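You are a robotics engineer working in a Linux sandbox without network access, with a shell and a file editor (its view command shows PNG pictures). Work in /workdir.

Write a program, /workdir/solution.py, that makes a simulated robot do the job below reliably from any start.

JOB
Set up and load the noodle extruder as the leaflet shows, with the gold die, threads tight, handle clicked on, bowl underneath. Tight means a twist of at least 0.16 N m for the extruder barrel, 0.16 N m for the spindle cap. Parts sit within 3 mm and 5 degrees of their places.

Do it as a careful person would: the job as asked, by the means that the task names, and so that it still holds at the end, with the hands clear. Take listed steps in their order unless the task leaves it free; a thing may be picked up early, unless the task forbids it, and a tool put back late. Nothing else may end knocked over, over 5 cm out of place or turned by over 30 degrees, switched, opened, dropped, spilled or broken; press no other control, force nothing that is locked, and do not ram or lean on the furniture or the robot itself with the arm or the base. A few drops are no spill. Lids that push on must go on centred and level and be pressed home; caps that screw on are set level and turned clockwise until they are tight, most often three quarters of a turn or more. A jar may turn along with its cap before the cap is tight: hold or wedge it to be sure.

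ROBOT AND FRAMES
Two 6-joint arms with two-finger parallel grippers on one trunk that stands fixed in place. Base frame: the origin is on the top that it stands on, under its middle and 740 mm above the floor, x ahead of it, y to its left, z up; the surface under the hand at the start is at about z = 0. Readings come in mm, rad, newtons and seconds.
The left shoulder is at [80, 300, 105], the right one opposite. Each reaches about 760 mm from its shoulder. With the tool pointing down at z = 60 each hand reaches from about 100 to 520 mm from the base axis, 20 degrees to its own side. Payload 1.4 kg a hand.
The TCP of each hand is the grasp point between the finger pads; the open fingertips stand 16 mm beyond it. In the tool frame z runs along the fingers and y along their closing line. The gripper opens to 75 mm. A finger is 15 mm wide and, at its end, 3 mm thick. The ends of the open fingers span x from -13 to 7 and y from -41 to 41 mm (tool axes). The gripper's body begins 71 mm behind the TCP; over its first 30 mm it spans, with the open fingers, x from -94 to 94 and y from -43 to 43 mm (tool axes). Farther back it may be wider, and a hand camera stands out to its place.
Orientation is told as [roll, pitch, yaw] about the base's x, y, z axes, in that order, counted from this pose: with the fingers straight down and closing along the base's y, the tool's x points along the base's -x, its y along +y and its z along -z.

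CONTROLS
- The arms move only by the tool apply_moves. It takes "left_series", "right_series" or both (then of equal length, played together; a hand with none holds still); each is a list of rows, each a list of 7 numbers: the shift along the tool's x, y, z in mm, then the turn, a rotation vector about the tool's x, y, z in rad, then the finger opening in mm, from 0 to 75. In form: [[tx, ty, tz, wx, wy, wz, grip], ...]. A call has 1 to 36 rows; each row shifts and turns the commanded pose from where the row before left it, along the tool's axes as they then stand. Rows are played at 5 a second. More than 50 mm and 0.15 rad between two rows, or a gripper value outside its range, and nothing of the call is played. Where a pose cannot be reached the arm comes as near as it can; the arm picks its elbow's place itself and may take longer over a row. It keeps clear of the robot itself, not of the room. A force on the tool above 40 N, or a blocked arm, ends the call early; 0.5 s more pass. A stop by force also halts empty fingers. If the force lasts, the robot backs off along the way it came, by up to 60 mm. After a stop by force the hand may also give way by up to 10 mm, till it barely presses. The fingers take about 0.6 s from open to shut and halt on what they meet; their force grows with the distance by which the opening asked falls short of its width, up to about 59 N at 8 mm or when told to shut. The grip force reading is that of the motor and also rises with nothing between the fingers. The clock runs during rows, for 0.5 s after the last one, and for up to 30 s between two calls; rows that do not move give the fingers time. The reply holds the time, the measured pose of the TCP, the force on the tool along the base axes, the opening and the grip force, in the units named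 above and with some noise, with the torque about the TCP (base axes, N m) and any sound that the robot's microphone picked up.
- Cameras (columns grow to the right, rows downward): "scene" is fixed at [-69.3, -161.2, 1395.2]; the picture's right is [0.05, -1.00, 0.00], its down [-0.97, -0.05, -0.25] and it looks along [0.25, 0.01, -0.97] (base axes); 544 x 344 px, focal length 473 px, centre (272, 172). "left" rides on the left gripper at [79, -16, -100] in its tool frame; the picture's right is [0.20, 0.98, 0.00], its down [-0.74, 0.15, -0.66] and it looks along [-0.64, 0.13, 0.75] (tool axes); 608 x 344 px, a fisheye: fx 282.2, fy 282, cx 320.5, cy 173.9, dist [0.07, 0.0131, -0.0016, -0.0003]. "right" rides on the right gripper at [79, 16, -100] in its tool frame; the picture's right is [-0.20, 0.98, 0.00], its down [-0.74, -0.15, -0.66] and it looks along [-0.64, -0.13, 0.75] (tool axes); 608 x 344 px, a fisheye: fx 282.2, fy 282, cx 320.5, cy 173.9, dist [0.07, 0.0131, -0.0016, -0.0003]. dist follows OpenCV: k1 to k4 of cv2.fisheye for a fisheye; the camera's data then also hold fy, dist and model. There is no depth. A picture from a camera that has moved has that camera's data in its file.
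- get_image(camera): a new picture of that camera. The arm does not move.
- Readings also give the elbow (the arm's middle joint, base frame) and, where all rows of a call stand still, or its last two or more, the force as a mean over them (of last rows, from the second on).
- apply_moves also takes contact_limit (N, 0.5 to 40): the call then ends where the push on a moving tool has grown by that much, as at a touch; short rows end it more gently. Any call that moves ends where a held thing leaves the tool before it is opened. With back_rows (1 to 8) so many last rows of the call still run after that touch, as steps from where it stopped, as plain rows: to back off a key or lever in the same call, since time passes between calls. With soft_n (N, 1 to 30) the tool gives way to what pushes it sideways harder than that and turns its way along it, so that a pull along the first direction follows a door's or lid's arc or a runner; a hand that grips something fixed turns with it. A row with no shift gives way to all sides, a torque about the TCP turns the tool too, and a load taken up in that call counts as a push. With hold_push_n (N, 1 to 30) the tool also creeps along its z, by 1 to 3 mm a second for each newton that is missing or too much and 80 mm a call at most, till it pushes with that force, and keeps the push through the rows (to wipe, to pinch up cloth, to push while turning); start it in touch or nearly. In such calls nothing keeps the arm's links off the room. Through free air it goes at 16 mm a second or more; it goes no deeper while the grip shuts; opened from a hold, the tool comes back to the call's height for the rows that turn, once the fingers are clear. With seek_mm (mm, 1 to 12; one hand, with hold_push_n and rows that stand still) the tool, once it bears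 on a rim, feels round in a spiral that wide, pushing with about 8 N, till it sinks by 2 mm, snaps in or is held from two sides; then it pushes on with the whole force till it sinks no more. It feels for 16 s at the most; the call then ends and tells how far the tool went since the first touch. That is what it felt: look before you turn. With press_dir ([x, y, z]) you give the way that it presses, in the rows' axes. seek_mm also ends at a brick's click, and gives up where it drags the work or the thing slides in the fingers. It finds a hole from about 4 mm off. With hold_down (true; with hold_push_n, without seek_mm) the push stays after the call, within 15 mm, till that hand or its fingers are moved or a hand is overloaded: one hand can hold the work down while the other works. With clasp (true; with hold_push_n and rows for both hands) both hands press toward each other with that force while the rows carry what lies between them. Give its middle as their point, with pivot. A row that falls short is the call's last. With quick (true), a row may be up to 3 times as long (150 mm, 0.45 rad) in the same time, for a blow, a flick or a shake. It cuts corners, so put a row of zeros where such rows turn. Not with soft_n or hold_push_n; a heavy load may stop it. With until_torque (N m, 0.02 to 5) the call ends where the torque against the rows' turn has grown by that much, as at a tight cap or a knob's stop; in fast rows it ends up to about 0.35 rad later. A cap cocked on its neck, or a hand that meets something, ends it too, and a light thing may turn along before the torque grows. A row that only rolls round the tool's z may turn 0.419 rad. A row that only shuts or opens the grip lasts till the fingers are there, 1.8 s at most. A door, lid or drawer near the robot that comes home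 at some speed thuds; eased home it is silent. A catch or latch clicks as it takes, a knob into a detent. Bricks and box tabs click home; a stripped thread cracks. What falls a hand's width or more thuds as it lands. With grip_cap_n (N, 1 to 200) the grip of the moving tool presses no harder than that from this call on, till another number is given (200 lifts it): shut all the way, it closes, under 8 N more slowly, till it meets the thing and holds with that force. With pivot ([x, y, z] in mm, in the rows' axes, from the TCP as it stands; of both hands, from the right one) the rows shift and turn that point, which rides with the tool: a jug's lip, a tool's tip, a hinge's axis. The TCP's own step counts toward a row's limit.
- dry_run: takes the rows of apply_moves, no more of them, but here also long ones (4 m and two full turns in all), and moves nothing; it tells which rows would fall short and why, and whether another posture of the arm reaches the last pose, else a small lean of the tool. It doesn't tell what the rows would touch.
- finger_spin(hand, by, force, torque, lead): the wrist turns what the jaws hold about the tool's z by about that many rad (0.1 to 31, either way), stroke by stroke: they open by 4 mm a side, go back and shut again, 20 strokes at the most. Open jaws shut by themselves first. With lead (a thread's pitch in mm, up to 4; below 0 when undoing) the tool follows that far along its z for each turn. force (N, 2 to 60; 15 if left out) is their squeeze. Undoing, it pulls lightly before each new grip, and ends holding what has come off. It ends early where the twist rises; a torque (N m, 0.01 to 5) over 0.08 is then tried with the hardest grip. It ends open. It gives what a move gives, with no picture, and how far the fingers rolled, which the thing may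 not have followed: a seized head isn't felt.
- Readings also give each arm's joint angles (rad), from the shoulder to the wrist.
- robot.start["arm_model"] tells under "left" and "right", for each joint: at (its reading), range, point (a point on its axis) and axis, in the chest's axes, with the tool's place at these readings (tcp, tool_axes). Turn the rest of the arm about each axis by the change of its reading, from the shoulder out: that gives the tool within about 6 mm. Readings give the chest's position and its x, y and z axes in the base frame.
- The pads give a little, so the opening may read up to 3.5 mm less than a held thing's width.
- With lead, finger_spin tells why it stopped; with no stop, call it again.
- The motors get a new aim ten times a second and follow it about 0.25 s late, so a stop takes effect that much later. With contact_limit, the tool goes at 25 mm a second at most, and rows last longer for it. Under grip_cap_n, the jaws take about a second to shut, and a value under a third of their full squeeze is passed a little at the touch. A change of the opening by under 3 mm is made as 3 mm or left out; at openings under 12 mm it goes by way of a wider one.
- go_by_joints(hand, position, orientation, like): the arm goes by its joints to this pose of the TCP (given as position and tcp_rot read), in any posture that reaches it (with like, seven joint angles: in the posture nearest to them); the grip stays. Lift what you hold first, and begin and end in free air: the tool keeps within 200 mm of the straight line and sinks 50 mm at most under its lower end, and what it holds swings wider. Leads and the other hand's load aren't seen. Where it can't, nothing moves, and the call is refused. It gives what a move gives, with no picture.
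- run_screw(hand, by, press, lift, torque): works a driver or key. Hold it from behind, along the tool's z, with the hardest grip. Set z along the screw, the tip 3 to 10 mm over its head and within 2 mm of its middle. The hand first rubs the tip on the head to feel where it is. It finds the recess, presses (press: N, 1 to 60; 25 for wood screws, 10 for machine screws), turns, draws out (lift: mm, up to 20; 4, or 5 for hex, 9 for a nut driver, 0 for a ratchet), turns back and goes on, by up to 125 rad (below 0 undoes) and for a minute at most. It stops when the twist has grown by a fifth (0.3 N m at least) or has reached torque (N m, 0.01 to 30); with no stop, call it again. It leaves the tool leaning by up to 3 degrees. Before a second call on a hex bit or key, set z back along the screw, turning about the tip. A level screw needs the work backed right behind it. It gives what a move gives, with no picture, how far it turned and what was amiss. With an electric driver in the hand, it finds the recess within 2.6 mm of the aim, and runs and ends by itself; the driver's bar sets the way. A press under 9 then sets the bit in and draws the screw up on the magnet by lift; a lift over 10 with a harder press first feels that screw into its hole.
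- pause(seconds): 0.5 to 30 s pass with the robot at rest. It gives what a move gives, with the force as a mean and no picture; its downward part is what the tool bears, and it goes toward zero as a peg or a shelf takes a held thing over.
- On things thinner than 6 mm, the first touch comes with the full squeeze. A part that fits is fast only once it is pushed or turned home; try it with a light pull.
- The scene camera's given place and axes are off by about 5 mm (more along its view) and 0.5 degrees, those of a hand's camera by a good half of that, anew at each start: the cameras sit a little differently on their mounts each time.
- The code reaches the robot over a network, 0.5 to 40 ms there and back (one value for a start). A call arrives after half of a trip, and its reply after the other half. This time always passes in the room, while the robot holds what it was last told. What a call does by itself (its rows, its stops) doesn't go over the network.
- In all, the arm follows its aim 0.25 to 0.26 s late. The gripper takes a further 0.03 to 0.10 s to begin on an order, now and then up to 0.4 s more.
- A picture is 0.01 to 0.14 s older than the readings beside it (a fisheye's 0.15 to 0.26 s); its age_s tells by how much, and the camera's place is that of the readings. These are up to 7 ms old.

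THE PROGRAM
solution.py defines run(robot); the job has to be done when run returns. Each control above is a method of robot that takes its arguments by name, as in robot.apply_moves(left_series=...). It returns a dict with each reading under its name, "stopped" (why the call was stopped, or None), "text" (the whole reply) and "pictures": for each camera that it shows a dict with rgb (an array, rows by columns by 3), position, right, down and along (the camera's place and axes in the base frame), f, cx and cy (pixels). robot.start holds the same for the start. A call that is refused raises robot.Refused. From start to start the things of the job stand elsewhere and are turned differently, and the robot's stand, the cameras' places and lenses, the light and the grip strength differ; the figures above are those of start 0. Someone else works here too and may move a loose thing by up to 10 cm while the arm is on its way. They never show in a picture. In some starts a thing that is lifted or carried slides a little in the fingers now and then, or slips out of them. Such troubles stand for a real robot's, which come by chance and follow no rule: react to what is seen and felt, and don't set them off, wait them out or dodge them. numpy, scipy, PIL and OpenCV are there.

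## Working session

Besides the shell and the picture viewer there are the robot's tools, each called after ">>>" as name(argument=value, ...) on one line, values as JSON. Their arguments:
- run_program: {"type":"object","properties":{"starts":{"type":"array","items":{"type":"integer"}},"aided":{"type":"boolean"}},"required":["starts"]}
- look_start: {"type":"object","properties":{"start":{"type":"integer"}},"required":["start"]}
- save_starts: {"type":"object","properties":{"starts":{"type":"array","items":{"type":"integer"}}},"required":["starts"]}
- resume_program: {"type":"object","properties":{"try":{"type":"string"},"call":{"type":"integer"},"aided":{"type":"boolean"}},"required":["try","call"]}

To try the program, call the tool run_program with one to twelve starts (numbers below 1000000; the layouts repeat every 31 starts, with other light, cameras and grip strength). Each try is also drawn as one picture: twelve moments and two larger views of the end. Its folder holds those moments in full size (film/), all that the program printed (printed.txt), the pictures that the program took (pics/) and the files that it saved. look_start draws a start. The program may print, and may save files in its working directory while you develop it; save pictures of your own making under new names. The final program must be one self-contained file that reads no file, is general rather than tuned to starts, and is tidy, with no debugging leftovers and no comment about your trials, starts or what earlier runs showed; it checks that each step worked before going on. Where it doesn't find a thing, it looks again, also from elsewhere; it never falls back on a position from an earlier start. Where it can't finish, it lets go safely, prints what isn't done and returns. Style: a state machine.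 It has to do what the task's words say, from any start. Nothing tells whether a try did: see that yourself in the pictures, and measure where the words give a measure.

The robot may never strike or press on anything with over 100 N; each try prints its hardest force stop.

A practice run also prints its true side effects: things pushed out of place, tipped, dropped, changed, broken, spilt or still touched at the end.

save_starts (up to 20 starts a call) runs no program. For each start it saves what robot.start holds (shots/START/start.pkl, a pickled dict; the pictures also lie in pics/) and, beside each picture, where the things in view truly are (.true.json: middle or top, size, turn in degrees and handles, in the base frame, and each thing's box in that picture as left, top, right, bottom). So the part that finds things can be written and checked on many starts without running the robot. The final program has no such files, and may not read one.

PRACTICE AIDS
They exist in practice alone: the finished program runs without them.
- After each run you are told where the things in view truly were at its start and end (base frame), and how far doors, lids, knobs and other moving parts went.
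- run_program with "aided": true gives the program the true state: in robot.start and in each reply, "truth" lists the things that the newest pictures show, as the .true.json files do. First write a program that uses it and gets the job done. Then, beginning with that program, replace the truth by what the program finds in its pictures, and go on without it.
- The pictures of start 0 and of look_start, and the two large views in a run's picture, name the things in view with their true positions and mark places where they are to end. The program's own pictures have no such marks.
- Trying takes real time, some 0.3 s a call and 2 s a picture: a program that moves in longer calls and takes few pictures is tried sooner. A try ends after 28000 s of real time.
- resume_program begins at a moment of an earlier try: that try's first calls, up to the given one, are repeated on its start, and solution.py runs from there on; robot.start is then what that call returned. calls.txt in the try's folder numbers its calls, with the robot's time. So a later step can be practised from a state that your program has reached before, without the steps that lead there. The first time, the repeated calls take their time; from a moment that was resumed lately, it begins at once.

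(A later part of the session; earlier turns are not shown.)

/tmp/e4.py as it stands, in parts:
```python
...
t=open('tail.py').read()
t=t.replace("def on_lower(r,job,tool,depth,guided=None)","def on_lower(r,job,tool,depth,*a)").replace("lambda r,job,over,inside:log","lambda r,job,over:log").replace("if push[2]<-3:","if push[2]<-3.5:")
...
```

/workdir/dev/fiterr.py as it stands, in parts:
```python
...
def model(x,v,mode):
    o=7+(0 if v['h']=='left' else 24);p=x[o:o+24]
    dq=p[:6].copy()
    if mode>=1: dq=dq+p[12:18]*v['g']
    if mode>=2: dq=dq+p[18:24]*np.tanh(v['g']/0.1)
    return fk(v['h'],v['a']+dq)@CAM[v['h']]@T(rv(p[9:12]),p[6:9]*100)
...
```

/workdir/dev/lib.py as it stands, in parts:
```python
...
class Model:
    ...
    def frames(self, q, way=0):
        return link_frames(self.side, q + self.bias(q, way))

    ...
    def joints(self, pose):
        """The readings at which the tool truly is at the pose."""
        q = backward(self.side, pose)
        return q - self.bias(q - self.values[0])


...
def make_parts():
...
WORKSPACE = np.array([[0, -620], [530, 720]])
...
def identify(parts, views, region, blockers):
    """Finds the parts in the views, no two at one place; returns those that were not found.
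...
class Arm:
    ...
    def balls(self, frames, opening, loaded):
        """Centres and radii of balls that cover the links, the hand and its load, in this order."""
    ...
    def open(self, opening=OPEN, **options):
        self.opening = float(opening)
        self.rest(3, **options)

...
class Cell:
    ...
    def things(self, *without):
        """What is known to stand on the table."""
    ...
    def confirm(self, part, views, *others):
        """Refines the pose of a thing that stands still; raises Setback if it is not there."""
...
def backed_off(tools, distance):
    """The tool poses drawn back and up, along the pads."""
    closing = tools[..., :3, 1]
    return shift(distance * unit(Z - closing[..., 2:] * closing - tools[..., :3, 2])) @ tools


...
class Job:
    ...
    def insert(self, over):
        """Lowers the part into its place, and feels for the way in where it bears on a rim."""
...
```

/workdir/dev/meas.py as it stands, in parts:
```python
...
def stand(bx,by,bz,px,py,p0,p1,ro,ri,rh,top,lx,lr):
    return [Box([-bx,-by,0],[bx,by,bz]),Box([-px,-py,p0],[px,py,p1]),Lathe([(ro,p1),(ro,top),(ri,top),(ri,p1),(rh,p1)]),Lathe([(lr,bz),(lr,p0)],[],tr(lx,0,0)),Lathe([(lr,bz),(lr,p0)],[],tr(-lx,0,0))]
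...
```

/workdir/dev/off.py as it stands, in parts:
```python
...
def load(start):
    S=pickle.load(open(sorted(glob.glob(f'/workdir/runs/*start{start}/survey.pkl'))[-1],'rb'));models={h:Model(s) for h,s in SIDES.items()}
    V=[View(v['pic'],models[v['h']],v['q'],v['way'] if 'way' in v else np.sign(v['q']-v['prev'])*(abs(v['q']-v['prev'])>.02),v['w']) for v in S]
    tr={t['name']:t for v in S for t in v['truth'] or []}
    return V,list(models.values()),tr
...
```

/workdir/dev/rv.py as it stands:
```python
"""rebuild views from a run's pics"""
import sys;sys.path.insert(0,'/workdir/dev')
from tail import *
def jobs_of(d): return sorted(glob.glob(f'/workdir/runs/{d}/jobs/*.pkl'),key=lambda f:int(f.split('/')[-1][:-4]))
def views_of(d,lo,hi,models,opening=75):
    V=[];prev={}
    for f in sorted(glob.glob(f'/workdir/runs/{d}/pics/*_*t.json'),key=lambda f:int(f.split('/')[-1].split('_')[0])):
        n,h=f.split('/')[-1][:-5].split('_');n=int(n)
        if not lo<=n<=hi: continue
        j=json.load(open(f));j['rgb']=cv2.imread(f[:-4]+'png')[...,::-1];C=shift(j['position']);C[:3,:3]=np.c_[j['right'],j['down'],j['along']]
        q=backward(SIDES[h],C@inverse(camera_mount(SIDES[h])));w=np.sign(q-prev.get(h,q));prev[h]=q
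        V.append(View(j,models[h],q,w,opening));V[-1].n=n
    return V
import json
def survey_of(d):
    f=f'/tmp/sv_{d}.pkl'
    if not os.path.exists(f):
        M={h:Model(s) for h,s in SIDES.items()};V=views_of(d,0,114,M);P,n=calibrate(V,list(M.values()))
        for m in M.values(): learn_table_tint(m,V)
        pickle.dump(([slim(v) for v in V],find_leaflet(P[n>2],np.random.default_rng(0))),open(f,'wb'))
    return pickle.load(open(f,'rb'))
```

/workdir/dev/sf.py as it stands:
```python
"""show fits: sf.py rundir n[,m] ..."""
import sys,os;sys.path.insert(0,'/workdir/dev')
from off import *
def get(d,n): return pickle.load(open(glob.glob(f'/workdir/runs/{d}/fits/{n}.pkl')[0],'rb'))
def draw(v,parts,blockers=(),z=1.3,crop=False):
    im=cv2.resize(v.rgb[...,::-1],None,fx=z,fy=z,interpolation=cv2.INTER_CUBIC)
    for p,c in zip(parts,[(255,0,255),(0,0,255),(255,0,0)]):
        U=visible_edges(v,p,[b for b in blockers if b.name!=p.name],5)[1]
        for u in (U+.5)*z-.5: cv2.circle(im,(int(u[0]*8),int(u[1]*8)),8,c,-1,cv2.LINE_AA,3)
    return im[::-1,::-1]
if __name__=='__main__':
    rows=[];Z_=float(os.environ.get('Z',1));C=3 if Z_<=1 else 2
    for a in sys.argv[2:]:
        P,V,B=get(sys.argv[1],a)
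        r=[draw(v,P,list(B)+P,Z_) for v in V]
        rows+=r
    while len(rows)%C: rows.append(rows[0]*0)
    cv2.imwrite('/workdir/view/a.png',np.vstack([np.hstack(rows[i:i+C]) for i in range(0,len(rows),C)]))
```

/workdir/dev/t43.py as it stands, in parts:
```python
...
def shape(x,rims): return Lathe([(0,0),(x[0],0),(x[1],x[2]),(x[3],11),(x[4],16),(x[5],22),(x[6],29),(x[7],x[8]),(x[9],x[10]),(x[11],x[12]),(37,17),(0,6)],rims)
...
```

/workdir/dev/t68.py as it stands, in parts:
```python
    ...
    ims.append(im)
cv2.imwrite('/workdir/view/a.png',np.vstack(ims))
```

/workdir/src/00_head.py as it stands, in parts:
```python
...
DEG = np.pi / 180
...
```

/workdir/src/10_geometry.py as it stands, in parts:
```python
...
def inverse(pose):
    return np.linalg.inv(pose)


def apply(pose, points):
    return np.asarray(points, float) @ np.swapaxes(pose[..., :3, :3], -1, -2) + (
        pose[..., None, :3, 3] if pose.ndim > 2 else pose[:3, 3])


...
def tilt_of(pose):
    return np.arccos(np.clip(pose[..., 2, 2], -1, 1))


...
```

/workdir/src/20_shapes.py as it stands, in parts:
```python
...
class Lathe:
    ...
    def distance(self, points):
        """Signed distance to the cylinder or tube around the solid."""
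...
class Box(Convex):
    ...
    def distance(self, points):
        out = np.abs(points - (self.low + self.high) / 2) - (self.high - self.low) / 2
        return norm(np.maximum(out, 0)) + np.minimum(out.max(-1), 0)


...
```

>>> run_program(starts=[217,218,219,220,221,222,223,224])

```text
start 217: the program ran to its end; ended at 1752 s after 882 calls; force stops 0; side effects: none; picture: runs/061_start217/film.png
truly, at the start (base frame, mm): noodle extruder stand middle [300.0, -34.0, 47.0], turned -91.0 degrees; round hole die middle [439.0, 204.0, 11.0], turned -8.0 degrees; buckwheat dough roll middle [247.0, -182.0, 39.0], turned -46.0 degrees; extruder piston middle [346.0, -182.0, 20.0], turned -38.0 degrees; blue noodle bowl middle [382.0, -480.0, 23.0], turned 95.0 degrees; extruder barrel middle [355.0, 121.0, 36.0], turned 123.0 degrees; spindle cap middle [241.0, 127.0, 24.0], turned 49.0 degrees; spindle handle middle [300.0, -351.0, 19.0], turned -90.0 degrees; extruder parts board middle [309.0, 247.0, 4.0], turned -95.0 degrees; slotted die middle [311.0, 376.0, 19.0], turned -95.0 degrees; dough board middle [300.0, -345.0, 4.0], turned -90.0 degrees; noodle extruder leaflet middle [593.0, -61.0, 133.0], turned -82.0 degrees; purple towel middle [641.0, -490.0, 23.0], its own corners [[645.0, -409.0, 3.0], [530.0, -507.0, 9.0], [741.0, -549.0, 3.0], [609.0, -416.0, 48.0]], 27% lying open
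truly, at the end (base frame, mm): noodle extruder stand middle [301.0, -34.0, 47.0], turned -90.0 degrees; blue noodle bowl middle [305.0, -34.0, 35.0], turned 126.0 degrees; extruder barrel middle [306.0, -34.0, 120.0], turned 61.0 degrees; spindle cap middle [306.0, -34.0, 193.0], turned 44.0 degrees; spindle handle middle [306.0, -34.0, 239.0], turned -80.0 degrees; slotted die middle [311.0, 376.0, 19.0], turned -95.0 degrees; dough board middle [300.0, -345.0, 4.0], turned -90.0 degrees; extruder parts board middle [309.0, 247.0, 4.0], turned -95.0 degrees; purple towel middle [641.0, -490.0, 23.0], its own corners [[645.0, -409.0, 3.0], [530.0, -507.0, 9.0], [741.0, -549.0, 3.0], [609.0, -416.0, 48.0]], 27% lying open; noodle extruder leaflet middle [593.0, -61.0, 133.0], turned -82.0 degrees
PICK: stopped in row 9 (left hand): the held thing left the tool; the commanded pose is now the measured one

start 218: the program ran to its end; ended at 2037 s after 960 calls; force stops 0; side effects: none; picture: runs/061_start218/film.png
truly, at the start (base frame, mm): noodle extruder stand middle [276.0, 152.0, 47.0], turned -90.0 degrees; round hole die middle [373.0, 482.0, 15.0], turned -125.0 degrees; buckwheat dough roll middle [266.0, -79.0, 39.0], turned 114.0 degrees; extruder piston middle [97.0, -136.0, 12.0], turned 167.0 degrees; blue noodle bowl middle [269.0, -240.0, 26.0], turned -91.0 degrees; extruder barrel middle [295.0, 400.0, 36.0], turned 79.0 degrees; spindle cap middle [237.0, 292.0, 37.0], turned -74.0 degrees; spindle handle middle [276.0, -144.0, 19.0], turned -91.0 degrees; noodle extruder leaflet middle [514.0, 172.0, 133.0], turned -84.0 degrees; purple towel middle [591.0, -290.0, 23.0], its own corners [[595.0, -209.0, 3.0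], [480.0, -307.0, 9.0], [691.0, -349.0, 3.0], [559.0, -216.0, 48.0]], 27% lying open; extruder parts board middle [289.0, 452.0, 4.0], turned -90.0 degrees; dough board middle [276.0, -138.0, 4.0], turned -91.0 degrees; slotted die middle [280.0, 580.0, 19.0], turned -90.0 degrees
truly, at the end (base frame, mm): noodle extruder stand middle [275.0, 151.0, 47.0], turned -92.0 degrees; blue noodle bowl middle [280.0, 151.0, 35.0], turned -8.0 degrees; extruder barrel middle [280.0, 151.0, 120.0], turned 156.0 degrees; spindle cap middle [280.0, 151.0, 193.0], turned 49.0 degrees; spindle handle middle [280.0, 151.0, 239.0], turned 78.0 degrees; extruder parts board middle [289.0, 452.0, 4.0], turned -90.0 degrees; slotted die middle [280.0, 580.0, 19.0], turned -90.0 degrees; dough board middle [276.0, -138.0, 4.0], turned -91.0 degrees; noodle extruder leaflet middle [514.0, 172.0, 133.0], turned -84.0 degrees; purple towel middle [591.0, -290.0, 23.0], its own corners [[595.0, -209.0, 3.0], [480.0, -307.0, 9.0], [691.0, -349.0, 3.0], [559.0, -216.0, 48.0]], 27% lying open
truly, parts that move: noodle press thickness dial turns from 0 (shut) to 100 (open) degrees: 0 at the start, 0 to 0 on the way, 0 at the end
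PICK: the barrel lies differently
PICK: stopped in row 9 (right hand): the held thing left the tool; the commanded pose is now the measured one
PICK: the cap is not where it was

start 219: the program ran to its end; ended at 1774 s after 905 calls; force stops 0; side effects: none; picture: runs/061_start219/film.png
truly, at the start (base frame, mm): noodle extruder stand middle [293.0, 13.0, 47.0], turned -86.0 degrees; round hole die middle [336.0, 371.0, 19.0], turned 93.0 degrees; buckwheat dough roll middle [255.0, -199.0, 39.0], turned 100.0 degrees; extruder piston middle [356.0, -120.0, 18.0], turned -76.0 degrees; blue noodle bowl middle [295.0, -397.0, 26.0], turned -90.0 degrees; extruder barrel middle [320.0, 172.0, 36.0], turned 74.0 degrees; spindle cap middle [389.0, 294.0, 29.0], turned 171.0 degrees; spindle handle middle [300.0, -301.0, 19.0], turned -90.0 degrees; dough board middle [300.0, -295.0, 4.0], turned -90.0 degrees; extruder parts board middle [296.0, 301.0, 4.0], turned -88.0 degrees; slotted die middle [281.0, 429.0, 19.0], turned -88.0 degrees; purple towel middle [641.0, -440.0, 23.0], its own corners [[645.0, -359.0, 3.0], [530.0, -457.0, 9.0], [741.0, -499.0, 3.0], [609.0, -366.0, 48.0]], 27% lying open; noodle extruder leaflet middle [530.0, -16.0, 133.0], turned -84.0 degrees
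truly, at the end (base frame, mm): noodle extruder stand middle [294.0, 12.0, 47.0], turned -86.0 degrees; blue noodle bowl middle [297.0, 11.0, 35.0], turned 24.0 degrees; extruder barrel middle [299.0, 13.0, 120.0], turned 141.0 degrees; spindle cap middle [299.0, 13.0, 193.0], turned 96.0 degrees; spindle handle middle [299.0, 13.0, 239.0], turned -76.0 degrees; dough board middle [300.0, -295.0, 4.0], turned -90.0 degrees; slotted die middle [280.0, 429.0, 19.0], turned -88.0 degrees; extruder parts board middle [295.0, 301.0, 4.0], turned -88.0 degrees; purple towel middle [641.0, -440.0, 23.0], its own corners [[645.0, -359.0, 3.0], [530.0, -457.0, 9.0], [741.0, -499.0, 3.0], [609.0, -366.0, 48.0]], 27% lying open; noodle extruder leaflet middle [530.0, -16.0, 133.0], turned -84.0 degrees
PICK: the barrel lies differently
SEAT: the handle does not go in

start 220: the program ran to its end; ended at 1714 s after 809 calls; force stops 0; side effects: none; picture: runs/061_start220/film.png
truly, at the start (base frame, mm): noodle extruder stand middle [290.0, 5.0, 47.0], turned -90.0 degrees; round hole die middle [201.0, 305.0, 17.0], turned -158.0 degrees; buckwheat dough roll middle [303.0, -219.0, 39.0], turned -102.0 degrees; extruder piston middle [230.0, -134.0, 18.0], turned -130.0 degrees; blue noodle bowl middle [389.0, -363.0, 26.0], turned -83.0 degrees; extruder barrel middle [232.0, 159.0, 32.0], turned -158.0 degrees; spindle cap middle [365.0, 250.0, 29.0], turned -70.0 degrees; spindle handle middle [321.0, -293.0, 19.0], turned -83.0 degrees; dough board middle [320.0, -287.0, 4.0], turned -83.0 degrees; extruder parts board middle [278.0, 300.0, 4.0], turned -71.0 degrees; slotted die middle [227.0, 418.0, 19.0], turned -71.0 degrees; purple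 towel middle [641.0, -440.0, 23.0], its own corners [[645.0, -359.0, 3.0], [530.0, -457.0, 9.0], [741.0, -499.0, 3.0], [609.0, -366.0, 48.0]], 27% lying open; noodle extruder leaflet middle [584.0, -34.0, 133.0], turned -88.0 degrees
truly, at the end (base frame, mm): noodle extruder stand middle [290.0, 5.0, 47.0], turned -90.0 degrees; blue noodle bowl middle [295.0, 5.0, 35.0], turned 4.0 degrees; extruder barrel middle [295.0, 5.0, 120.0], turned 168.0 degrees; spindle cap middle [295.0, 5.0, 193.0], turned 51.0 degrees; spindle handle middle [295.0, 5.0, 239.0], turned -71.0 degrees; slotted die middle [227.0, 418.0, 19.0], turned -71.0 degrees; extruder parts board middle [278.0, 300.0, 4.0], turned -71.0 degrees; dough board middle [320.0, -287.0, 4.0], turned -83.0 degrees; purple towel middle [641.0, -440.0, 23.0], its own corners [[645.0, -359.0, 3.0], [530.0, -457.0, 9.0], [741.0, -499.0, 3.0], [609.0, -366.0, 48.0]], 27% lying open
PICK: the dough is not where it was

start 221: the program ran to its end; ended at 1890 s after 832 calls; force stops 0; side effects: none; picture: runs/061_start221/film.png
truly, at the start (base frame, mm): noodle extruder stand middle [256.0, -61.0, 47.0], turned -94.0 degrees; round hole die middle [378.0, 277.0, 19.0], turned 139.0 degrees; buckwheat dough roll middle [360.0, -256.0, 39.0], turned 158.0 degrees; extruder piston middle [285.0, -269.0, 20.0], turned 178.0 degrees; blue noodle bowl middle [295.0, -447.0, 26.0], turned -90.0 degrees; extruder barrel middle [445.0, 91.0, 28.0], turned -2.0 degrees; spindle cap middle [232.0, 59.0, 21.0], turned -84.0 degrees; spindle handle middle [300.0, -351.0, 19.0], turned -90.0 degrees; extruder parts board middle [314.0, 273.0, 4.0], turned -93.0 degrees; dough board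 middle [300.0, -345.0, 4.0], turned -90.0 degrees; slotted die middle [310.0, 402.0, 19.0], turned -93.0 degrees; noodle extruder leaflet middle [573.0, -67.0, 133.0], turned -90.0 degrees; purple towel middle [641.0, -490.0, 23.0], its own corners [[645.0, -409.0, 3.0], [530.0, -507.0, 9.0], [741.0, -549.0, 3.0], [609.0, -416.0, 48.0]], 27% lying open
truly, at the end (base frame, mm): noodle extruder stand middle [255.0, -62.0, 47.0], turned -94.0 degrees; blue noodle bowl middle [295.0, -447.0, 26.0], turned -90.0 degrees; extruder barrel middle [260.0, -62.0, 120.0], turned -34.0 degrees; spindle cap middle [260.0, -62.0, 193.0], turned -93.0 degrees; spindle handle middle [291.0, -380.0, 19.0], turned -91.0 degrees; slotted die middle [310.0, 402.0, 19.0], turned -93.0 degrees; dough board middle [300.0, -345.0, 4.0], turned -90.0 degrees; extruder parts board middle [314.0, 273.0, 4.0], turned -93.0 degrees; purple towel middle [641.0, -490.0, 23.0], its own corners [[645.0, -409.0, 3.0], [530.0, -507.0, 9.0], [741.0, -549.0, 3.0], [609.0, -416.0, 48.0]], 27% lying open; noodle extruder leaflet middle [573.0, -67.0, 133.0], turned -90.0 degrees
PICK: the handle is not where it was
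PICK: no grasp takes the handle to its place
PICK: no grasp takes the handle to its place
PICK: no grasp takes the handle to its place
PICK: no grasp takes the handle to its place
PICK: no grasp takes the handle to its place
PICK: no grasp takes the handle to its place
PICK: no grasp takes the handle to its place
PICK: no grasp takes the handle to its place
PICK: no grasp takes the handle to its place
PICK: no grasp takes the handle to its place
PICK: no grasp takes the handle to its place
not done: handle
not done: bowl

start 222: the program ran to its end; ended at 2388 s after 1123 calls; force stops 4, the hardest at 46 N; side effects: none; picture: runs/061_start222/film.png
truly, at the start (base frame, mm): noodle extruder stand middle [262.0, 205.0, 47.0], turned -115.0 degrees; round hole die middle [403.0, 571.0, 16.0], turned -71.0 degrees; buckwheat dough roll middle [178.0, -42.0, 19.0], turned 90.0 degrees; extruder piston middle [342.0, 39.0, 20.0], turned 93.0 degrees; blue noodle bowl middle [382.0, -252.0, 23.0], turned -94.0 degrees; extruder barrel middle [142.0, 499.0, 28.0], turned -57.0 degrees; spindle cap middle [334.0, 411.0, 37.0], turned -48.0 degrees; spindle handle middle [300.0, -101.0, 19.0], turned -90.0 degrees; noodle extruder leaflet middle [584.0, 213.0, 133.0], turned -94.0 degrees; dough board middle [300.0, -95.0, 4.0], turned -90.0 degrees; extruder parts board middle [327.0, 530.0, 4.0], turned -81.0 degrees; purple towel middle [641.0, -240.0, 23.0], its own corners [[645.0, -159.0, 3.0], [530.0, -257.0, 9.0], [741.0, -299.0, 3.0], [609.0, -166.0, 48.0]], 27% lying open; slotted die middle [297.0, 654.0, 19.0], turned -81.0 degrees
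truly, at the end (base frame, mm): noodle extruder stand middle [264.0, 200.0, 47.0], turned -114.0 degrees; blue noodle bowl middle [271.0, 198.0, 35.0], turned 57.0 degrees; extruder barrel middle [269.0, 198.0, 120.0], turned -149.0 degrees; spindle cap middle [269.0, 198.0, 193.0], turned 175.0 degrees; spindle handle middle [269.0, 198.0, 239.0], turned -114.0 degrees; extruder parts board middle [327.0, 530.0, 4.0], turned -81.0 degrees; dough board middle [307.0, -92.0, 4.0], turned -93.0 degrees; noodle extruder leaflet middle [584.0, 213.0, 133.0], turned -94.0 degrees; slotted die middle [297.0, 654.0, 19.0], turned -81.0 degrees; purple towel middle [641.0, -240.0, 23.0], its own corners [[645.0, -159.0, 3.0], [530.0, -257.0, 9.0], [741.0, -299.0, 3.0], [609.0, -166.0, 48.0]], 27% lying open
truly, parts that move: noodle press thickness dial turns from 0 (shut) to 100 (open) degrees: 0 at the start, 0 to 0 on the way, 0 at the end
CARRY: stopped in row 10 (left hand): the held thing left the tool; the commanded pose is now the measured one
CARRY: stopped in row 15 (right hand): the held thing left the tool; the commanded pose is now the measured one
PICK: the right hand is held back
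PICK: the dough cannot be made out in the fingers
PICK: stopped in row 2 (left hand): the force on the tool passed its limit at 45 N (the readings are from after the stop); the commanded pose is now the measured one
PICK: stopped in row 2 (left hand): the force on the tool passed its limit at 44 N (the readings are from after the stop); the commanded pose is now the measured one
PICK: stopped in row 2 (left hand): the force on the tool passed its limit at 46 N (the readings are from after the stop); the commanded pose is now the measured one
PICK: stopped in row 2 (left hand): the force on the tool passed its limit at 45 N (the readings are from after the stop); the commanded pose is now the measured one
PICK: the right hand is held back
CARRY: the bowl sits otherwise in the fingers
CHECK: the bowl does not sit right
PICK: no free way for the left arm
PICK: no free way for the left arm
PICK: no free way for the left arm
PICK: no free way for the left arm
PICK: no free way for the left arm

start 223: the program ran to its end; ended at 1539 s after 744 calls; force stops 0; side effects: none; picture: runs/061_start223/film.png
truly, at the start (base frame, mm): noodle extruder stand middle [278.0, 48.0, 47.0], turned -105.0 degrees; round hole die middle [265.0, 277.0, 19.0], turned -146.0 degrees; buckwheat dough roll middle [330.0, -106.0, 39.0], turned 111.0 degrees; extruder piston middle [234.0, -157.0, 17.0], turned -42.0 degrees; blue noodle bowl middle [301.0, -344.0, 26.0], turned -92.0 degrees; extruder barrel middle [417.0, 211.0, 28.0], turned -49.0 degrees; spindle cap middle [213.0, 376.0, 37.0], turned 167.0 degrees; spindle handle middle [309.0, -248.0, 19.0], turned -92.0 degrees; dough board middle [309.0, -242.0, 4.0], turned -92.0 degrees; extruder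 parts board middle [296.0, 365.0, 4.0], turned -115.0 degrees; slotted die middle [341.0, 485.0, 19.0], turned -115.0 degrees; purple towel middle [641.0, -390.0, 23.0], its own corners [[645.0, -309.0, 3.0], [530.0, -407.0, 9.0], [741.0, -449.0, 3.0], [609.0, -316.0, 48.0]], 27% lying open; noodle extruder leaflet middle [596.0, 22.0, 133.0], turned -96.0 degrees
truly, at the end (base frame, mm): noodle extruder stand middle [278.0, 48.0, 47.0], turned -105.0 degrees; blue noodle bowl middle [284.0, 47.0, 35.0], turned -11.0 degrees; extruder barrel middle [283.0, 47.0, 120.0], turned 79.0 degrees; spindle cap middle [283.0, 47.0, 193.0], turned 35.0 degrees; spindle handle middle [283.0, 47.0, 239.0], turned -34.0 degrees; extruder parts board middle [296.0, 365.0, 4.0], turned -115.0 degrees; dough board middle [309.0, -242.0, 4.0], turned -92.0 degrees; purple towel middle [641.0, -390.0, 23.0], its own corners [[645.0, -309.0, 3.0], [530.0, -407.0, 9.0], [741.0, -449.0, 3.0], [609.0, -316.0, 48.0]], 27% lying open
PICK: the cap lies differently

start 224: the program ran to its end; ended at 1716 s after 829 calls; force stops 0; side effects: none; picture: runs/061_start224/film.png
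truly, at the start (base frame, mm): noodle extruder stand middle [319.0, 9.0, 47.0], turned -75.0 degrees; round hole die middle [360.0, 202.0, 19.0], turned 135.0 degrees; buckwheat dough roll middle [311.0, -132.0, 39.0], turned 89.0 degrees; extruder piston middle [338.0, -215.0, 20.0], turned -93.0 degrees; blue noodle bowl middle [295.0, -397.0, 26.0], turned -90.0 degrees; extruder barrel middle [180.0, 331.0, 28.0], turned -89.0 degrees; spindle cap middle [447.0, 361.0, 21.0], turned -15.0 degrees; spindle handle middle [300.0, -301.0, 19.0], turned -90.0 degrees; extruder parts board middle [303.0, 330.0, 4.0], turned -73.0 degrees; dough board middle [300.0, -295.0, 4.0], turned -90.0 degrees; slotted die middle [255.0, 449.0, 19.0], turned -73.0 degrees; purple towel middle [641.0, -440.0, 23.0], its own corners [[645.0, -359.0, 3.0], [530.0, -457.0, 9.0], [741.0, -499.0, 3.0], [609.0, -366.0, 48.0]], 27% lying open; noodle extruder leaflet middle [559.0, 35.0, 133.0], turned -97.0 degrees
truly, at the end (base frame, mm): noodle extruder stand middle [319.0, 10.0, 47.0], turned -74.0 degrees; blue noodle bowl middle [322.0, 11.0, 35.0], turned 20.0 degrees; extruder barrel middle [324.0, 12.0, 120.0], turned 37.0 degrees; spindle cap middle [324.0, 12.0, 193.0], turned -122.0 degrees; spindle handle middle [324.0, 12.0, 239.0], turned -75.0 degrees; extruder parts board middle [303.0, 330.0, 4.0], turned -73.0 degrees; slotted die middle [255.0, 449.0, 19.0], turned -73.0 degrees; dough board middle [300.0, -295.0, 4.0], turned -90.0 degrees; purple towel middle [641.0, -440.0, 23.0], its own corners [[645.0, -359.0, 3.0], [530.0, -457.0, 9.0], [741.0, -499.0, 3.0], [609.0, -366.0, 48.0]], 27% lying open; noodle extruder leaflet middle [559.0, 35.0, 133.0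], turned -97.0 degrees
truly, parts that move: noodle press thickness dial turns from 0 (shut) to 100 (open) degrees: 0 at the start, 0 to 0 on the way, 0 at the end
SEAT: the stand does not match the pictures
```

```bash
cd /workdir; cp solution.py dev/solution_061.py; ls runs/061_start222/pics | grep png | sort -n | tr '\n' ' ' | cut -c1-2500; grep -n -i "stop\|left the" runs/061_start222/calls.txt | head -30; head -3 runs/061_start222/calls.txt
```

```text
000_left.png 000_right.png 000_scene.png 005_left.png 008_left.png 013_left.png 017_left.png 020_left.png 024_left.png 029_left.png 033_left.png 038_left.png 042_left.png 046_left.png 050_left.png 055_left.png 059_left.png 064_left.png 068_left.png 072_left.png 078_right.png 081_right.png 085_right.png 088_right.png 092_right.png 096_right.png 101_right.png 104_right.png 109_right.png 112_right.png 116_right.png 119_right.png 124_right.png 127_right.png 132_right.png 135_right.png 139_right.png 144_left.png 150_left.png 153_left.png 160_left.png 163_right.png 176_left.png 179_left.png 184_left.png 188_left.png 195_left.png 198_left.png 205_left.png 210_right.png 214_right.png 219_right.png 221_left.png 225_right.png 229_right.png 231_left.png 248_left.png 253_right.png 262_left.png 265_left.png 271_left.png 275_right.png 281_right.png 284_right.png 286_left.png 290_right.png 294_right.png 296_left.png 317_left.png 321_right.png 329_left.png 337_left.png 346_left.png 354_left.png 363_left.png 371_left.png 381_left.png 395_left.png 399_right.png 406_right.png 409_right.png 417_right.png 420_left.png 432_right.png 436_left.png 440_right.png 444_left.png 452_right.png 455_right.png 476_right.png 480_right.png 533_right.png 544_left.png 548_left.png 552_right.png 557_left.png 564_left.png 577_left.png 590_left.png 604_left.png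 620_right.png 639_right.png 642_right.png 676_right.png 679_left.png 683_left.png 686_left.png 688_right.png 693_left.png 696_left.png 698_right.png 725_right.png 728_left.png 738_left.png 741_left.png 748_left.png 752_right.png 756_right.png 760_right.png 762_left.png 766_right.png 771_right.png 773_left.png 791_left.png 795_right.png 803_left.png 806_left.png 812_left.png 817_right.png 821_right.png 825_right.png 827_left.png 831_right.png 835_right.png 837_left.png 858_left.png 862_right.png 869_left.png 877_left.png 885_left.png 896_left.png 905_left.png 914_left.png 922_left.png 931_left.png 942_left.png 946_right.png 956_left.png 959_left.png 967_left.png 971_right.png 975_right.png 979_right.png 981_left.png 985_right.png 989_right.png 991_left.png 1020_left.png 1023_right.png 1030_right.png 1033_right.png 1039_right.png 1043_left.png 1047_left.png 1053_left.png 1055_right.png 1061_left.png 1064_left.png 1068_left.png 1070_right.png 1077_left.png 1079_right.png 1087_right.png 1093_left.png 1096_right.png 1121_right.png 1125_right.png 1132_right.png 1137_left.png 1139_left.png 1144_left.png 1146_right.png 1158_left.png 1162_left.png
1 0.8 s go_by_joints
2 7.3 s apply_moves
3 8.2 s apply_moves
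```

View /workdir/runs/061_start221/film.png

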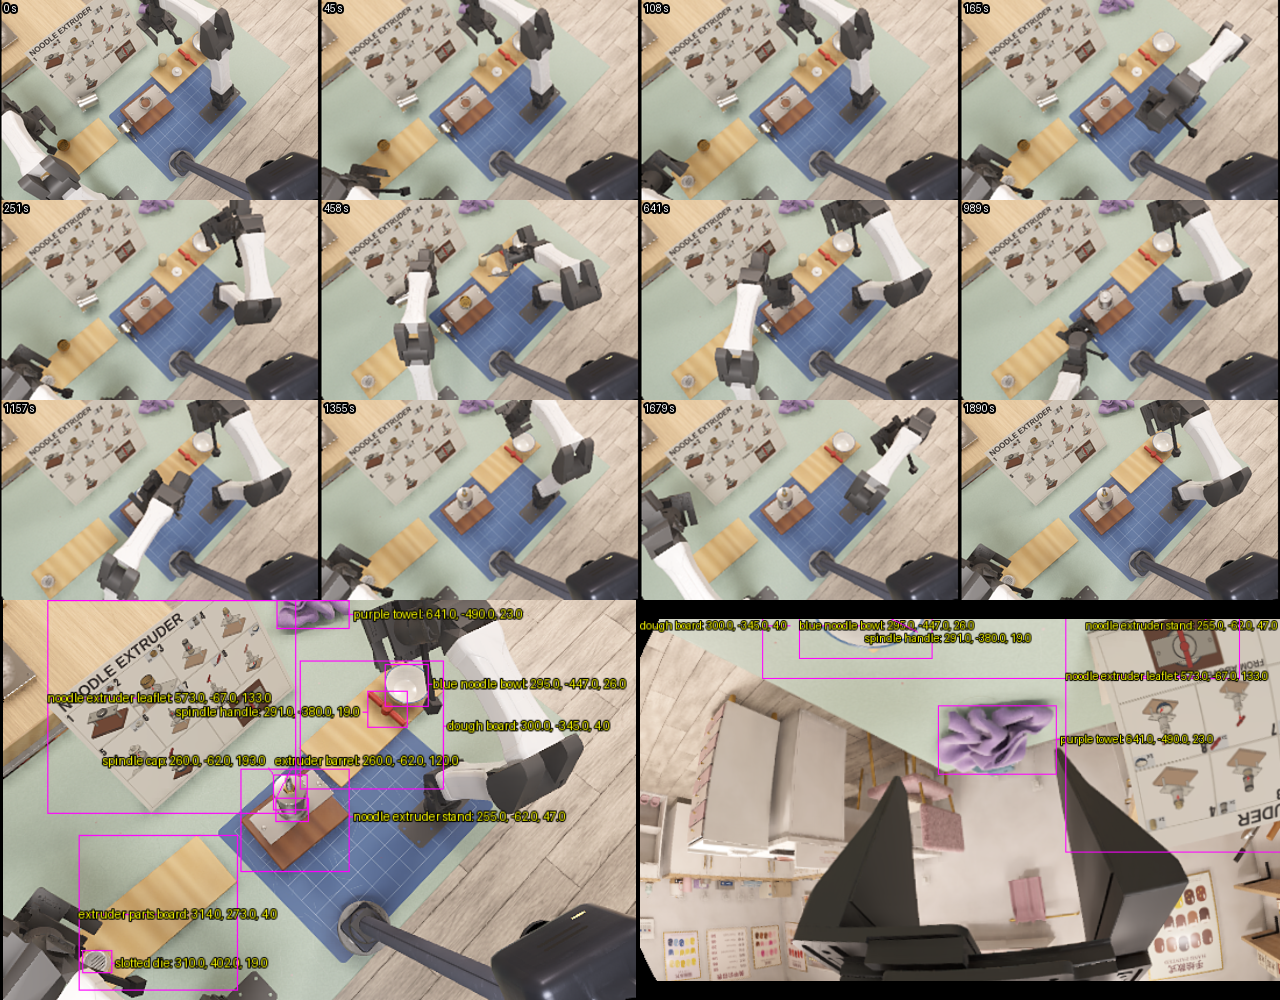

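View /workdir/runs/061_start222/film.png

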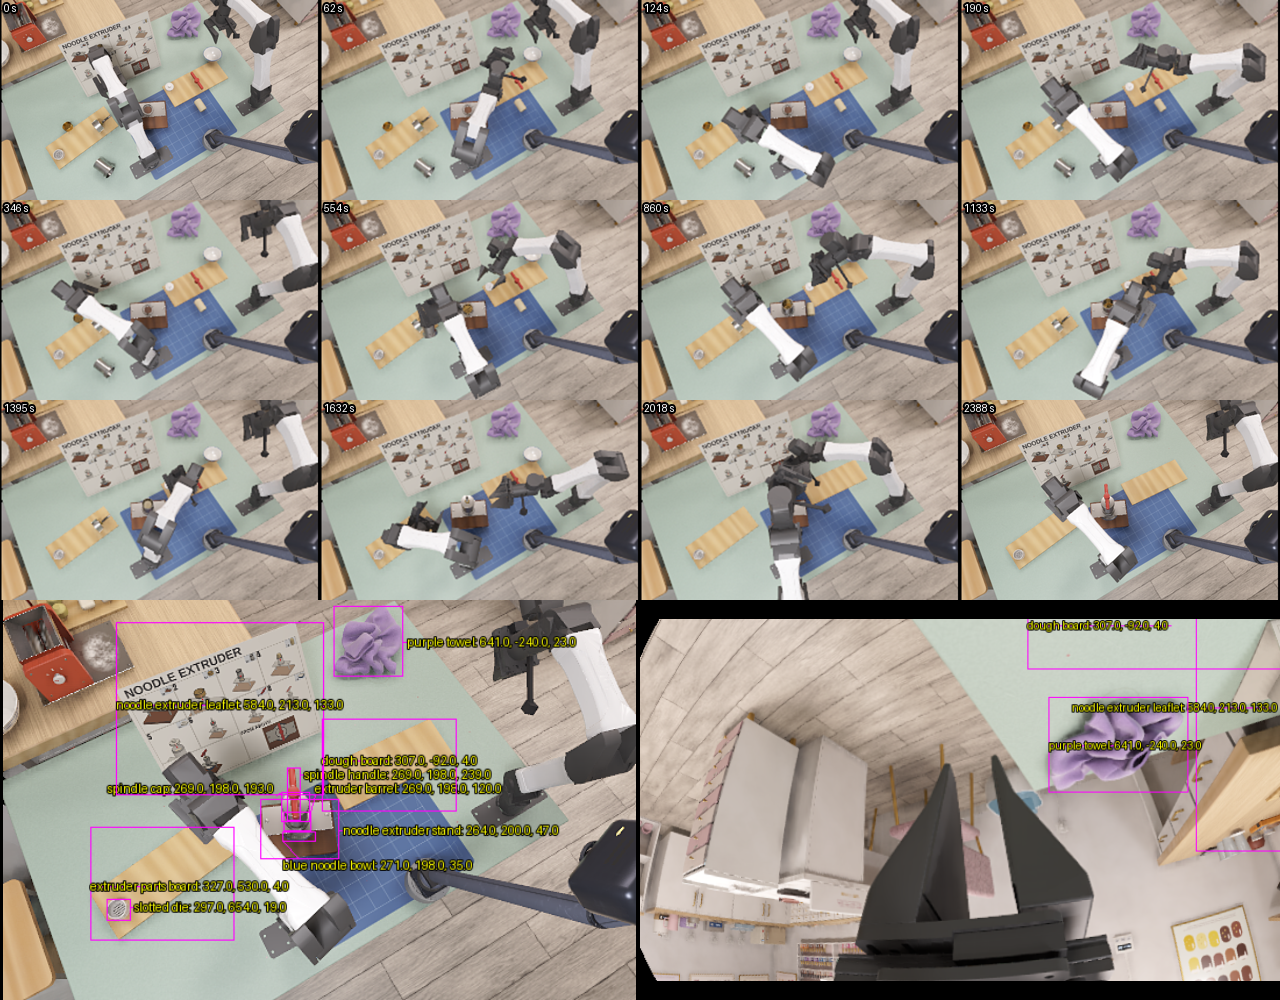

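```bash
cd /workdir; cat > dev/sheet.py <<'E'
import sys,glob,cv2,numpy as np
d=sys.argv[1];lo,hi=int(sys.argv[2]),int(sys.argv[3]);z=float(sys.argv[4]) if len(sys.argv)>4 else .66
fs=[f for f in sorted(glob.glob(f'/workdir/runs/{d}/pics/*t.png'),key=lambda f:int(f.split('/')[-1].split('_')[0])) if lo<=int(f.split('/')[-1].split('_')[0])<=hi]
ims=[]
for f in fs:
    im=cv2.resize(cv2.imread(f)[::-1,::-1],None,fx=z,fy=z,interpolation=cv2.INTER_AREA);cv2.putText(im,f.split('/')[-1][:-4],(4,16),0,.55,(0,255,255),2);ims.append(im)
C=int(1650/ims[0].shape[1])
while len(ims)%C: ims.append(ims[0]*0)
cv2.imwrite('/workdir/view/a.png',np.vstack([np.hstack(ims[i:i+C]) for i in range(0,len(ims),C)]))
E
python3 dev/sheet.py 061_start222 406 700; awk '$1>=385 && $1<=680 && $4!="apply_moves"' runs/061_start222/calls.txt | awk '{printf "%s:%d:%s ", $1,$2,substr($4,1,5)}'
```

```text
386:879:get_i 390:891:get_i 394:905:get_i 397:913:get_i 398:916:dry_r 405:939:get_i 408:942:get_i 419:953:go_by 420:953:go_by 423:957:dry_r 425:959:go_by 428:963:get_i 432:967:get_i 483:1070:get_i 484:1073:go_by 485:1075:go_by 494:1101:get_i 498:1113:get_i 502:1124:get_i 506:1137:get_i 507:1140:dry_r 513:1159:get_i 517:1163:go_by 518:1164:go_by 519:1165:go_by 522:1169:dry_r 526:1173:get_i 530:1178:go_by 531:1178:go_by 532:1179:go_by 535:1183:dry_r 539:1187:get_i 543:1191:go_by 544:1192:go_by 545:1193:go_by 548:1197:dry_r 552:1201:get_i 556:1205:go_by 557:1206:go_by 558:1207:go_by 561:1211:dry_r 568:1230:get_i 579:1241:go_by 580:1242:go_by 583:1246:dry_r 587:1250:get_i 590:1253:get_i 619:1290:go_by 623:1294:get_i 626:1302:get_i 630:1313:get_i 633:1318:get_i 635:1319:get_i 639:1323:get_i 642:1327:get_i 644:1328:get_i 671:1359:get_i 674:1364:get_i 675:1365:dry_r 
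```

View /workdir/view/a.png

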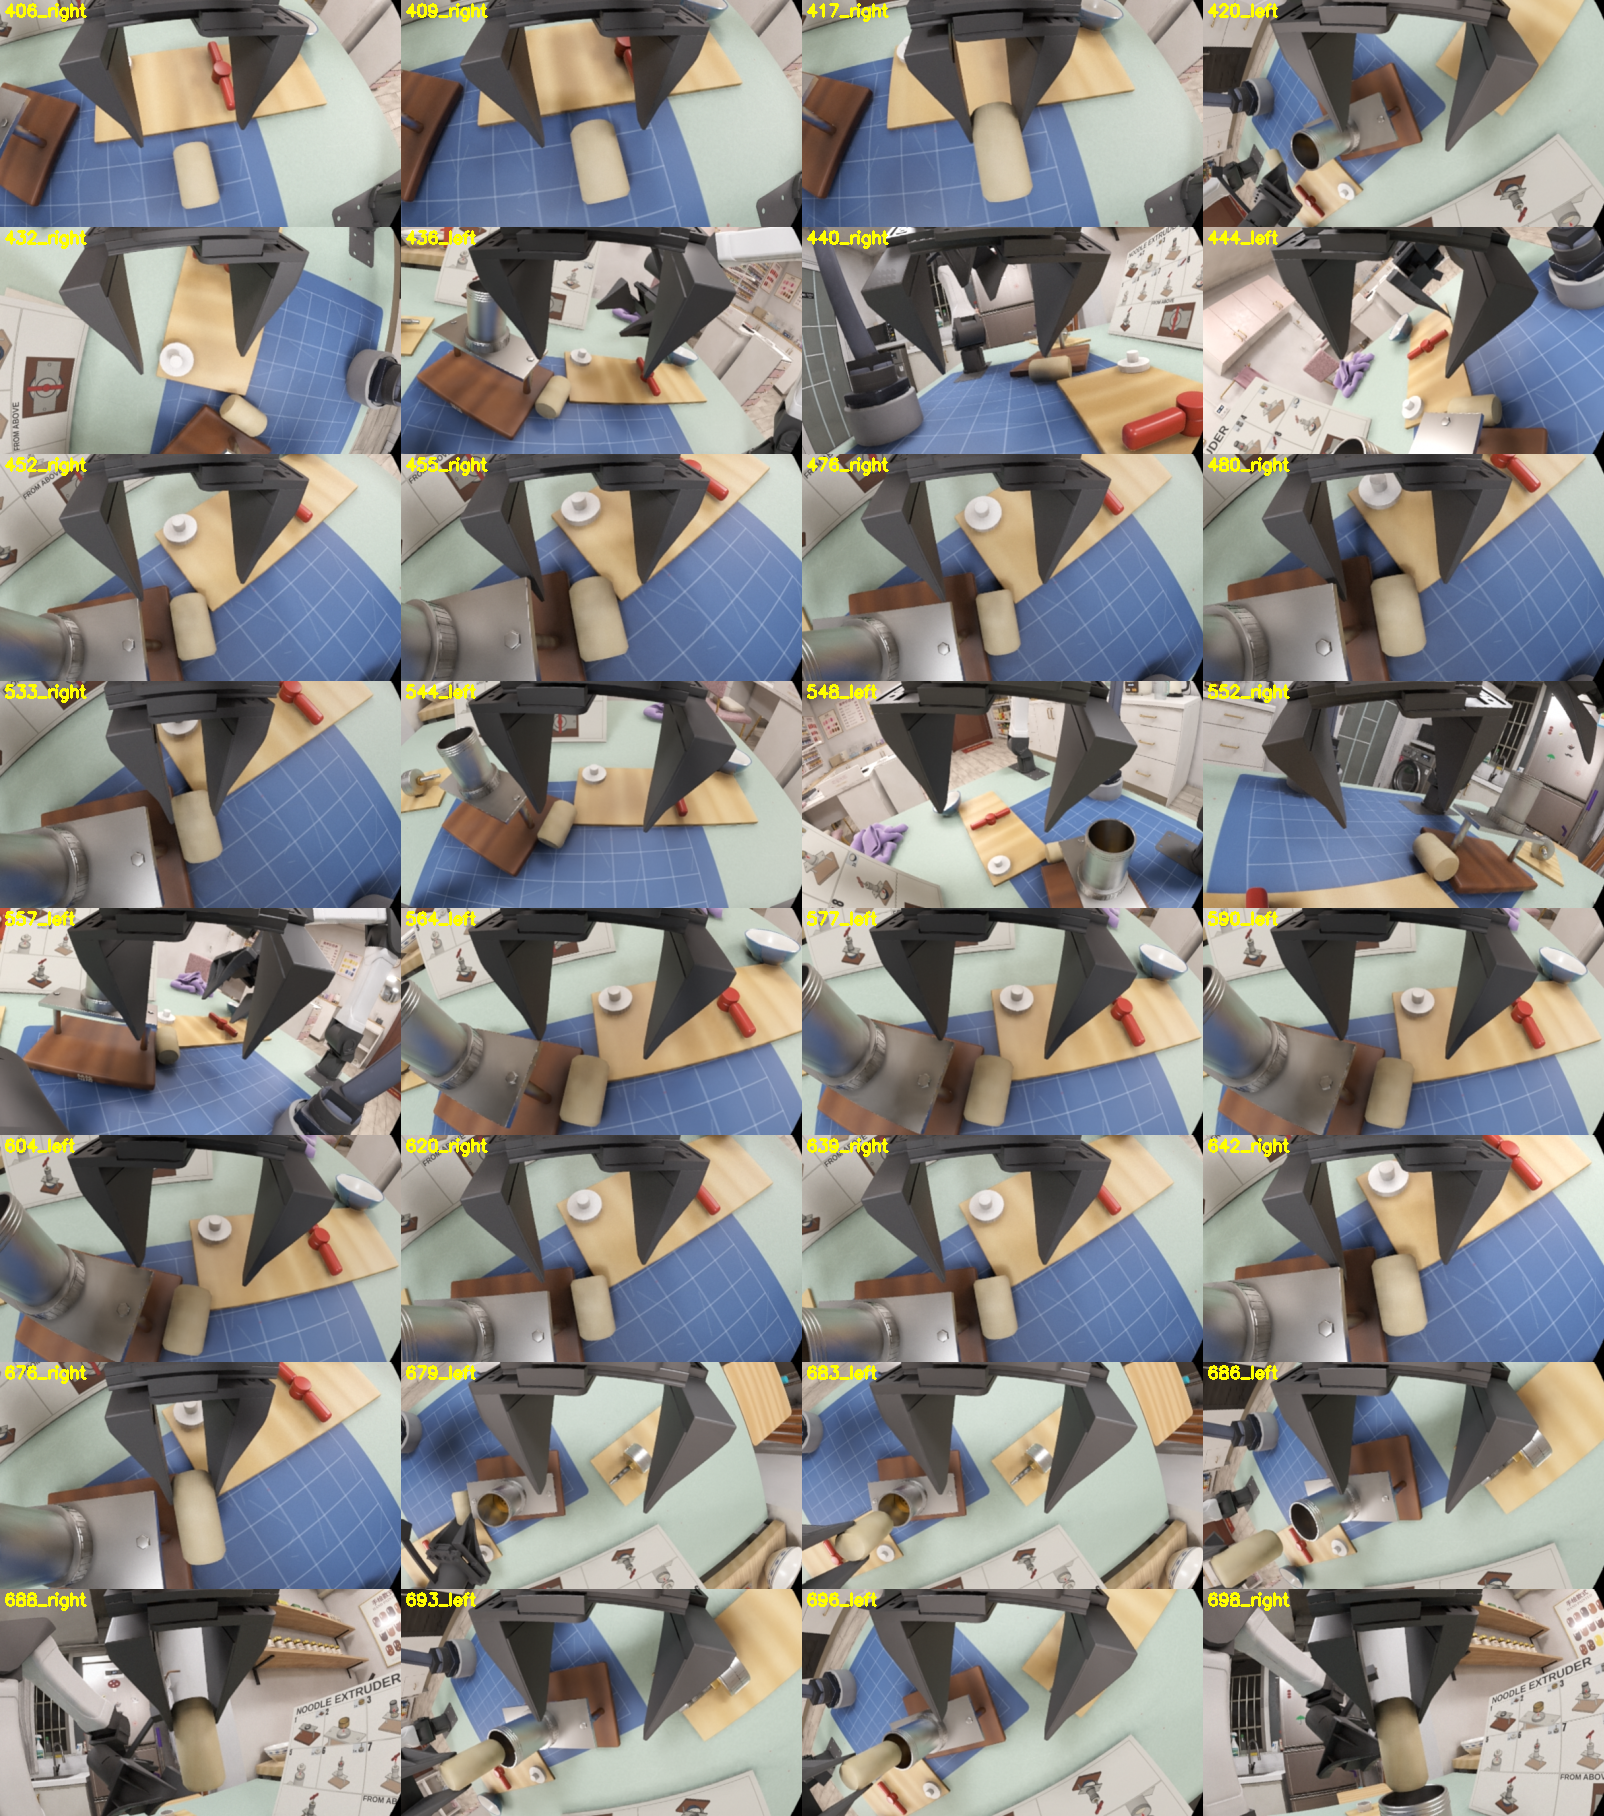

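```bash
cd /workdir; sed -i 's/V=views_of(d,0,114,M);P,n=calibrate/V=views_of(d,0,200,M)[:36];P,n=calibrate/' dev/rv.py; cat > dev/t72.py <<'E'
import sys;sys.path.insert(0,'/workdir/dev')
from rv import *
from sf import draw
d='061_start222'
V,fx=survey_of(d);M={('left' if v.model.side>0 else 'right'):v.model for v in V}
job,state,n,truth=pickle.load(open('/workdir/runs/060_start147/jobs/'+[l[1:l.index(']')] for l in open('/workdir/runs/060_start147/out.txt') if '== PICK dough' in l][0]+'.pkl','rb'))
cell=job.cell;cell.fixtures=fx
for a in cell.arms: a.model=M[a.name]
for p in cell.parts.values(): p.pose=None
bare=make_parts()['stand'];print(identify([bare],V,WORKSPACE,fx));cell.stand.pose=bare.pose;cell.table=bare.pose[2,3]
W=views_of(d,544,557,M);cell.confirm(cell.stand,W)
dough=cell.parts['dough'];identify([dough],W,WORKSPACE,cell.things(dough));print(dough.middle,tilt_of(dough.pose)/DEG,cell.stand.pose.round(2))
pickle.dump(job,open('/tmp/j222.pkl','wb'))
for v in views_of(d,452,480,M)+views_of(d,564,642,M):
    arm=cell.arms[v.model.side<0];out=[]
    for dd in (0,-14,-40,-65):
        T=backed_off(v.tool,dd);c,r=arm.balls(arm.model.frames(arm.model.joints(T)),75,False)
        g=cell.stand.distance(c)-r;k=g.argmin();out.append((round(g[k],1),apply(inverse(T),c[k]).round().tolist(),apply(inverse(cell.stand.pose),c[k]).round().tolist()))
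    print(v.n,arm.name,*out)
E
python3 dev/t72.py 2>&1 | sed 's/np.float64//g'
```

```text
[]
[220.53  89.88  23.43] 83.18781055424773 [[ -0.41   0.91   0.01 249.14]
 [ -0.91  -0.41   0.01 195.31]
 [  0.01  -0.01   1.    -0.81]
 [  0.     0.     0.     1.  ]]
452 right ((0.7), [-3.0, 39.0, 14.0], [81.0, 36.0, 83.0]) ((-3.8), [3.0, 40.0, 7.0], [79.0, 30.0, 77.0]) ((-4.4), [0.0, 43.0, -17.0], [75.0, 36.0, 75.0]) ((-0.9), [-4.0, 48.0, -38.0], [69.0, 42.0, 70.0])
455 right ((-1.7), [0.0, 43.0, -17.0], [74.0, 39.0, 75.0]) ((0.6), [-1.0, 45.0, -27.0], [71.0, 41.0, 71.0]) ((-6.3), [-8.0, 40.0, 7.0], [65.0, 36.0, 11.0]) ((-10.3), [-0.0, 43.0, -17.0], [61.0, 31.0, 12.0])
476 right ((1.7), [4.0, 39.0, 14.0], [79.0, 36.0, 84.0]) ((0.1), [3.0, 40.0, 7.0], [76.0, 37.0, 77.0]) ((4.8), [0.0, 43.0, -17.0], [72.0, 45.0, 72.0]) ((2.0), [-3.0, 39.0, 14.0], [66.0, 26.0, 19.0])
480 right ((7.1), [0.0, 43.0, -17.0], [75.0, 47.0, 72.0]) ((10.1), [-1.0, 45.0, -27.0], [72.0, 50.0, 67.0]) ((-7.1), [-14.0, 40.0, 0.0], [67.0, 41.0, 12.0]) ((-9.6), [0.0, 43.0, -17.0], [64.0, 31.0, 10.0])
564 left ((5.9), [4.0, 39.0, 14.0], [80.0, 34.0, 89.0]) ((-1.9), [3.0, 40.0, 7.0], [78.0, 34.0, 82.0]) ((-2.3), [-0.0, 43.0, -17.0], [74.0, 39.0, 80.0]) ((-1.6), [-4.0, 48.0, -38.0], [68.0, 43.0, 77.0])
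577 left ((1.5), [4.0, 39.0, 14.0], [68.0, 33.0, 85.0]) ((-2.6), [3.0, 40.0, 7.0], [67.0, 34.0, 78.0]) ((-2.1), [-0.0, 43.0, -17.0], [63.0, 39.0, 75.0]) ((0.4), [-4.0, 48.0, -38.0], [58.0, 44.0, 70.0])
590 left ((3.0), [4.0, 39.0, 14.0], [68.0, 34.0, 86.0]) ((-1.5), [3.0, 40.0, 7.0], [66.0, 35.0, 79.0]) ((-1.2), [-0.0, 43.0, -17.0], [63.0, 40.0, 77.0]) ((0.5), [-4.0, 48.0, -38.0], [57.0, 45.0, 72.0])
604 left ((3.0), [4.0, 39.0, 14.0], [68.0, 34.0, 86.0]) ((-1.7), [3.0, 40.0, 7.0], [66.0, 35.0, 79.0]) ((-1.4), [-0.0, 43.0, -17.0], [63.0, 40.0, 77.0]) ((0.2), [-4.0, 48.0, -38.0], [57.0, 44.0, 72.0])
620 right ((10.0), [4.0, 39.0, 14.0], [79.0, 41.0, 91.0]) ((2.2), [4.0, 39.0, 14.0], [76.0, 38.0, 77.0]) ((6.0), [1.0, 41.0, -8.0], [72.0, 44.0, 72.0]) ((8.6), [-3.0, 39.0, 14.0], [67.0, 34.0, 26.0])
639 right ((12.6), [4.0, 39.0, 14.0], [77.0, 41.0, 94.0]) ((1.9), [4.0, 39.0, 14.0], [75.0, 38.0, 81.0]) ((4.9), [1.0, 41.0, -8.0], [71.0, 44.0, 75.0]) ((8.1), [-1.0, 45.0, -27.0], [65.0, 48.0, 68.0])
642 right ((5.6), [1.0, 41.0, -8.0], [70.0, 43.0, 70.0]) ((7.2), [-1.0, 45.0, -27.0], [66.0, 49.0, 74.0]) ((-4.8), [4.0, 39.0, 14.0], [63.0, 23.0, 12.0]) ((-6.5), [0.0, 43.0, -17.0], [58.0, 33.0, 15.0])
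```

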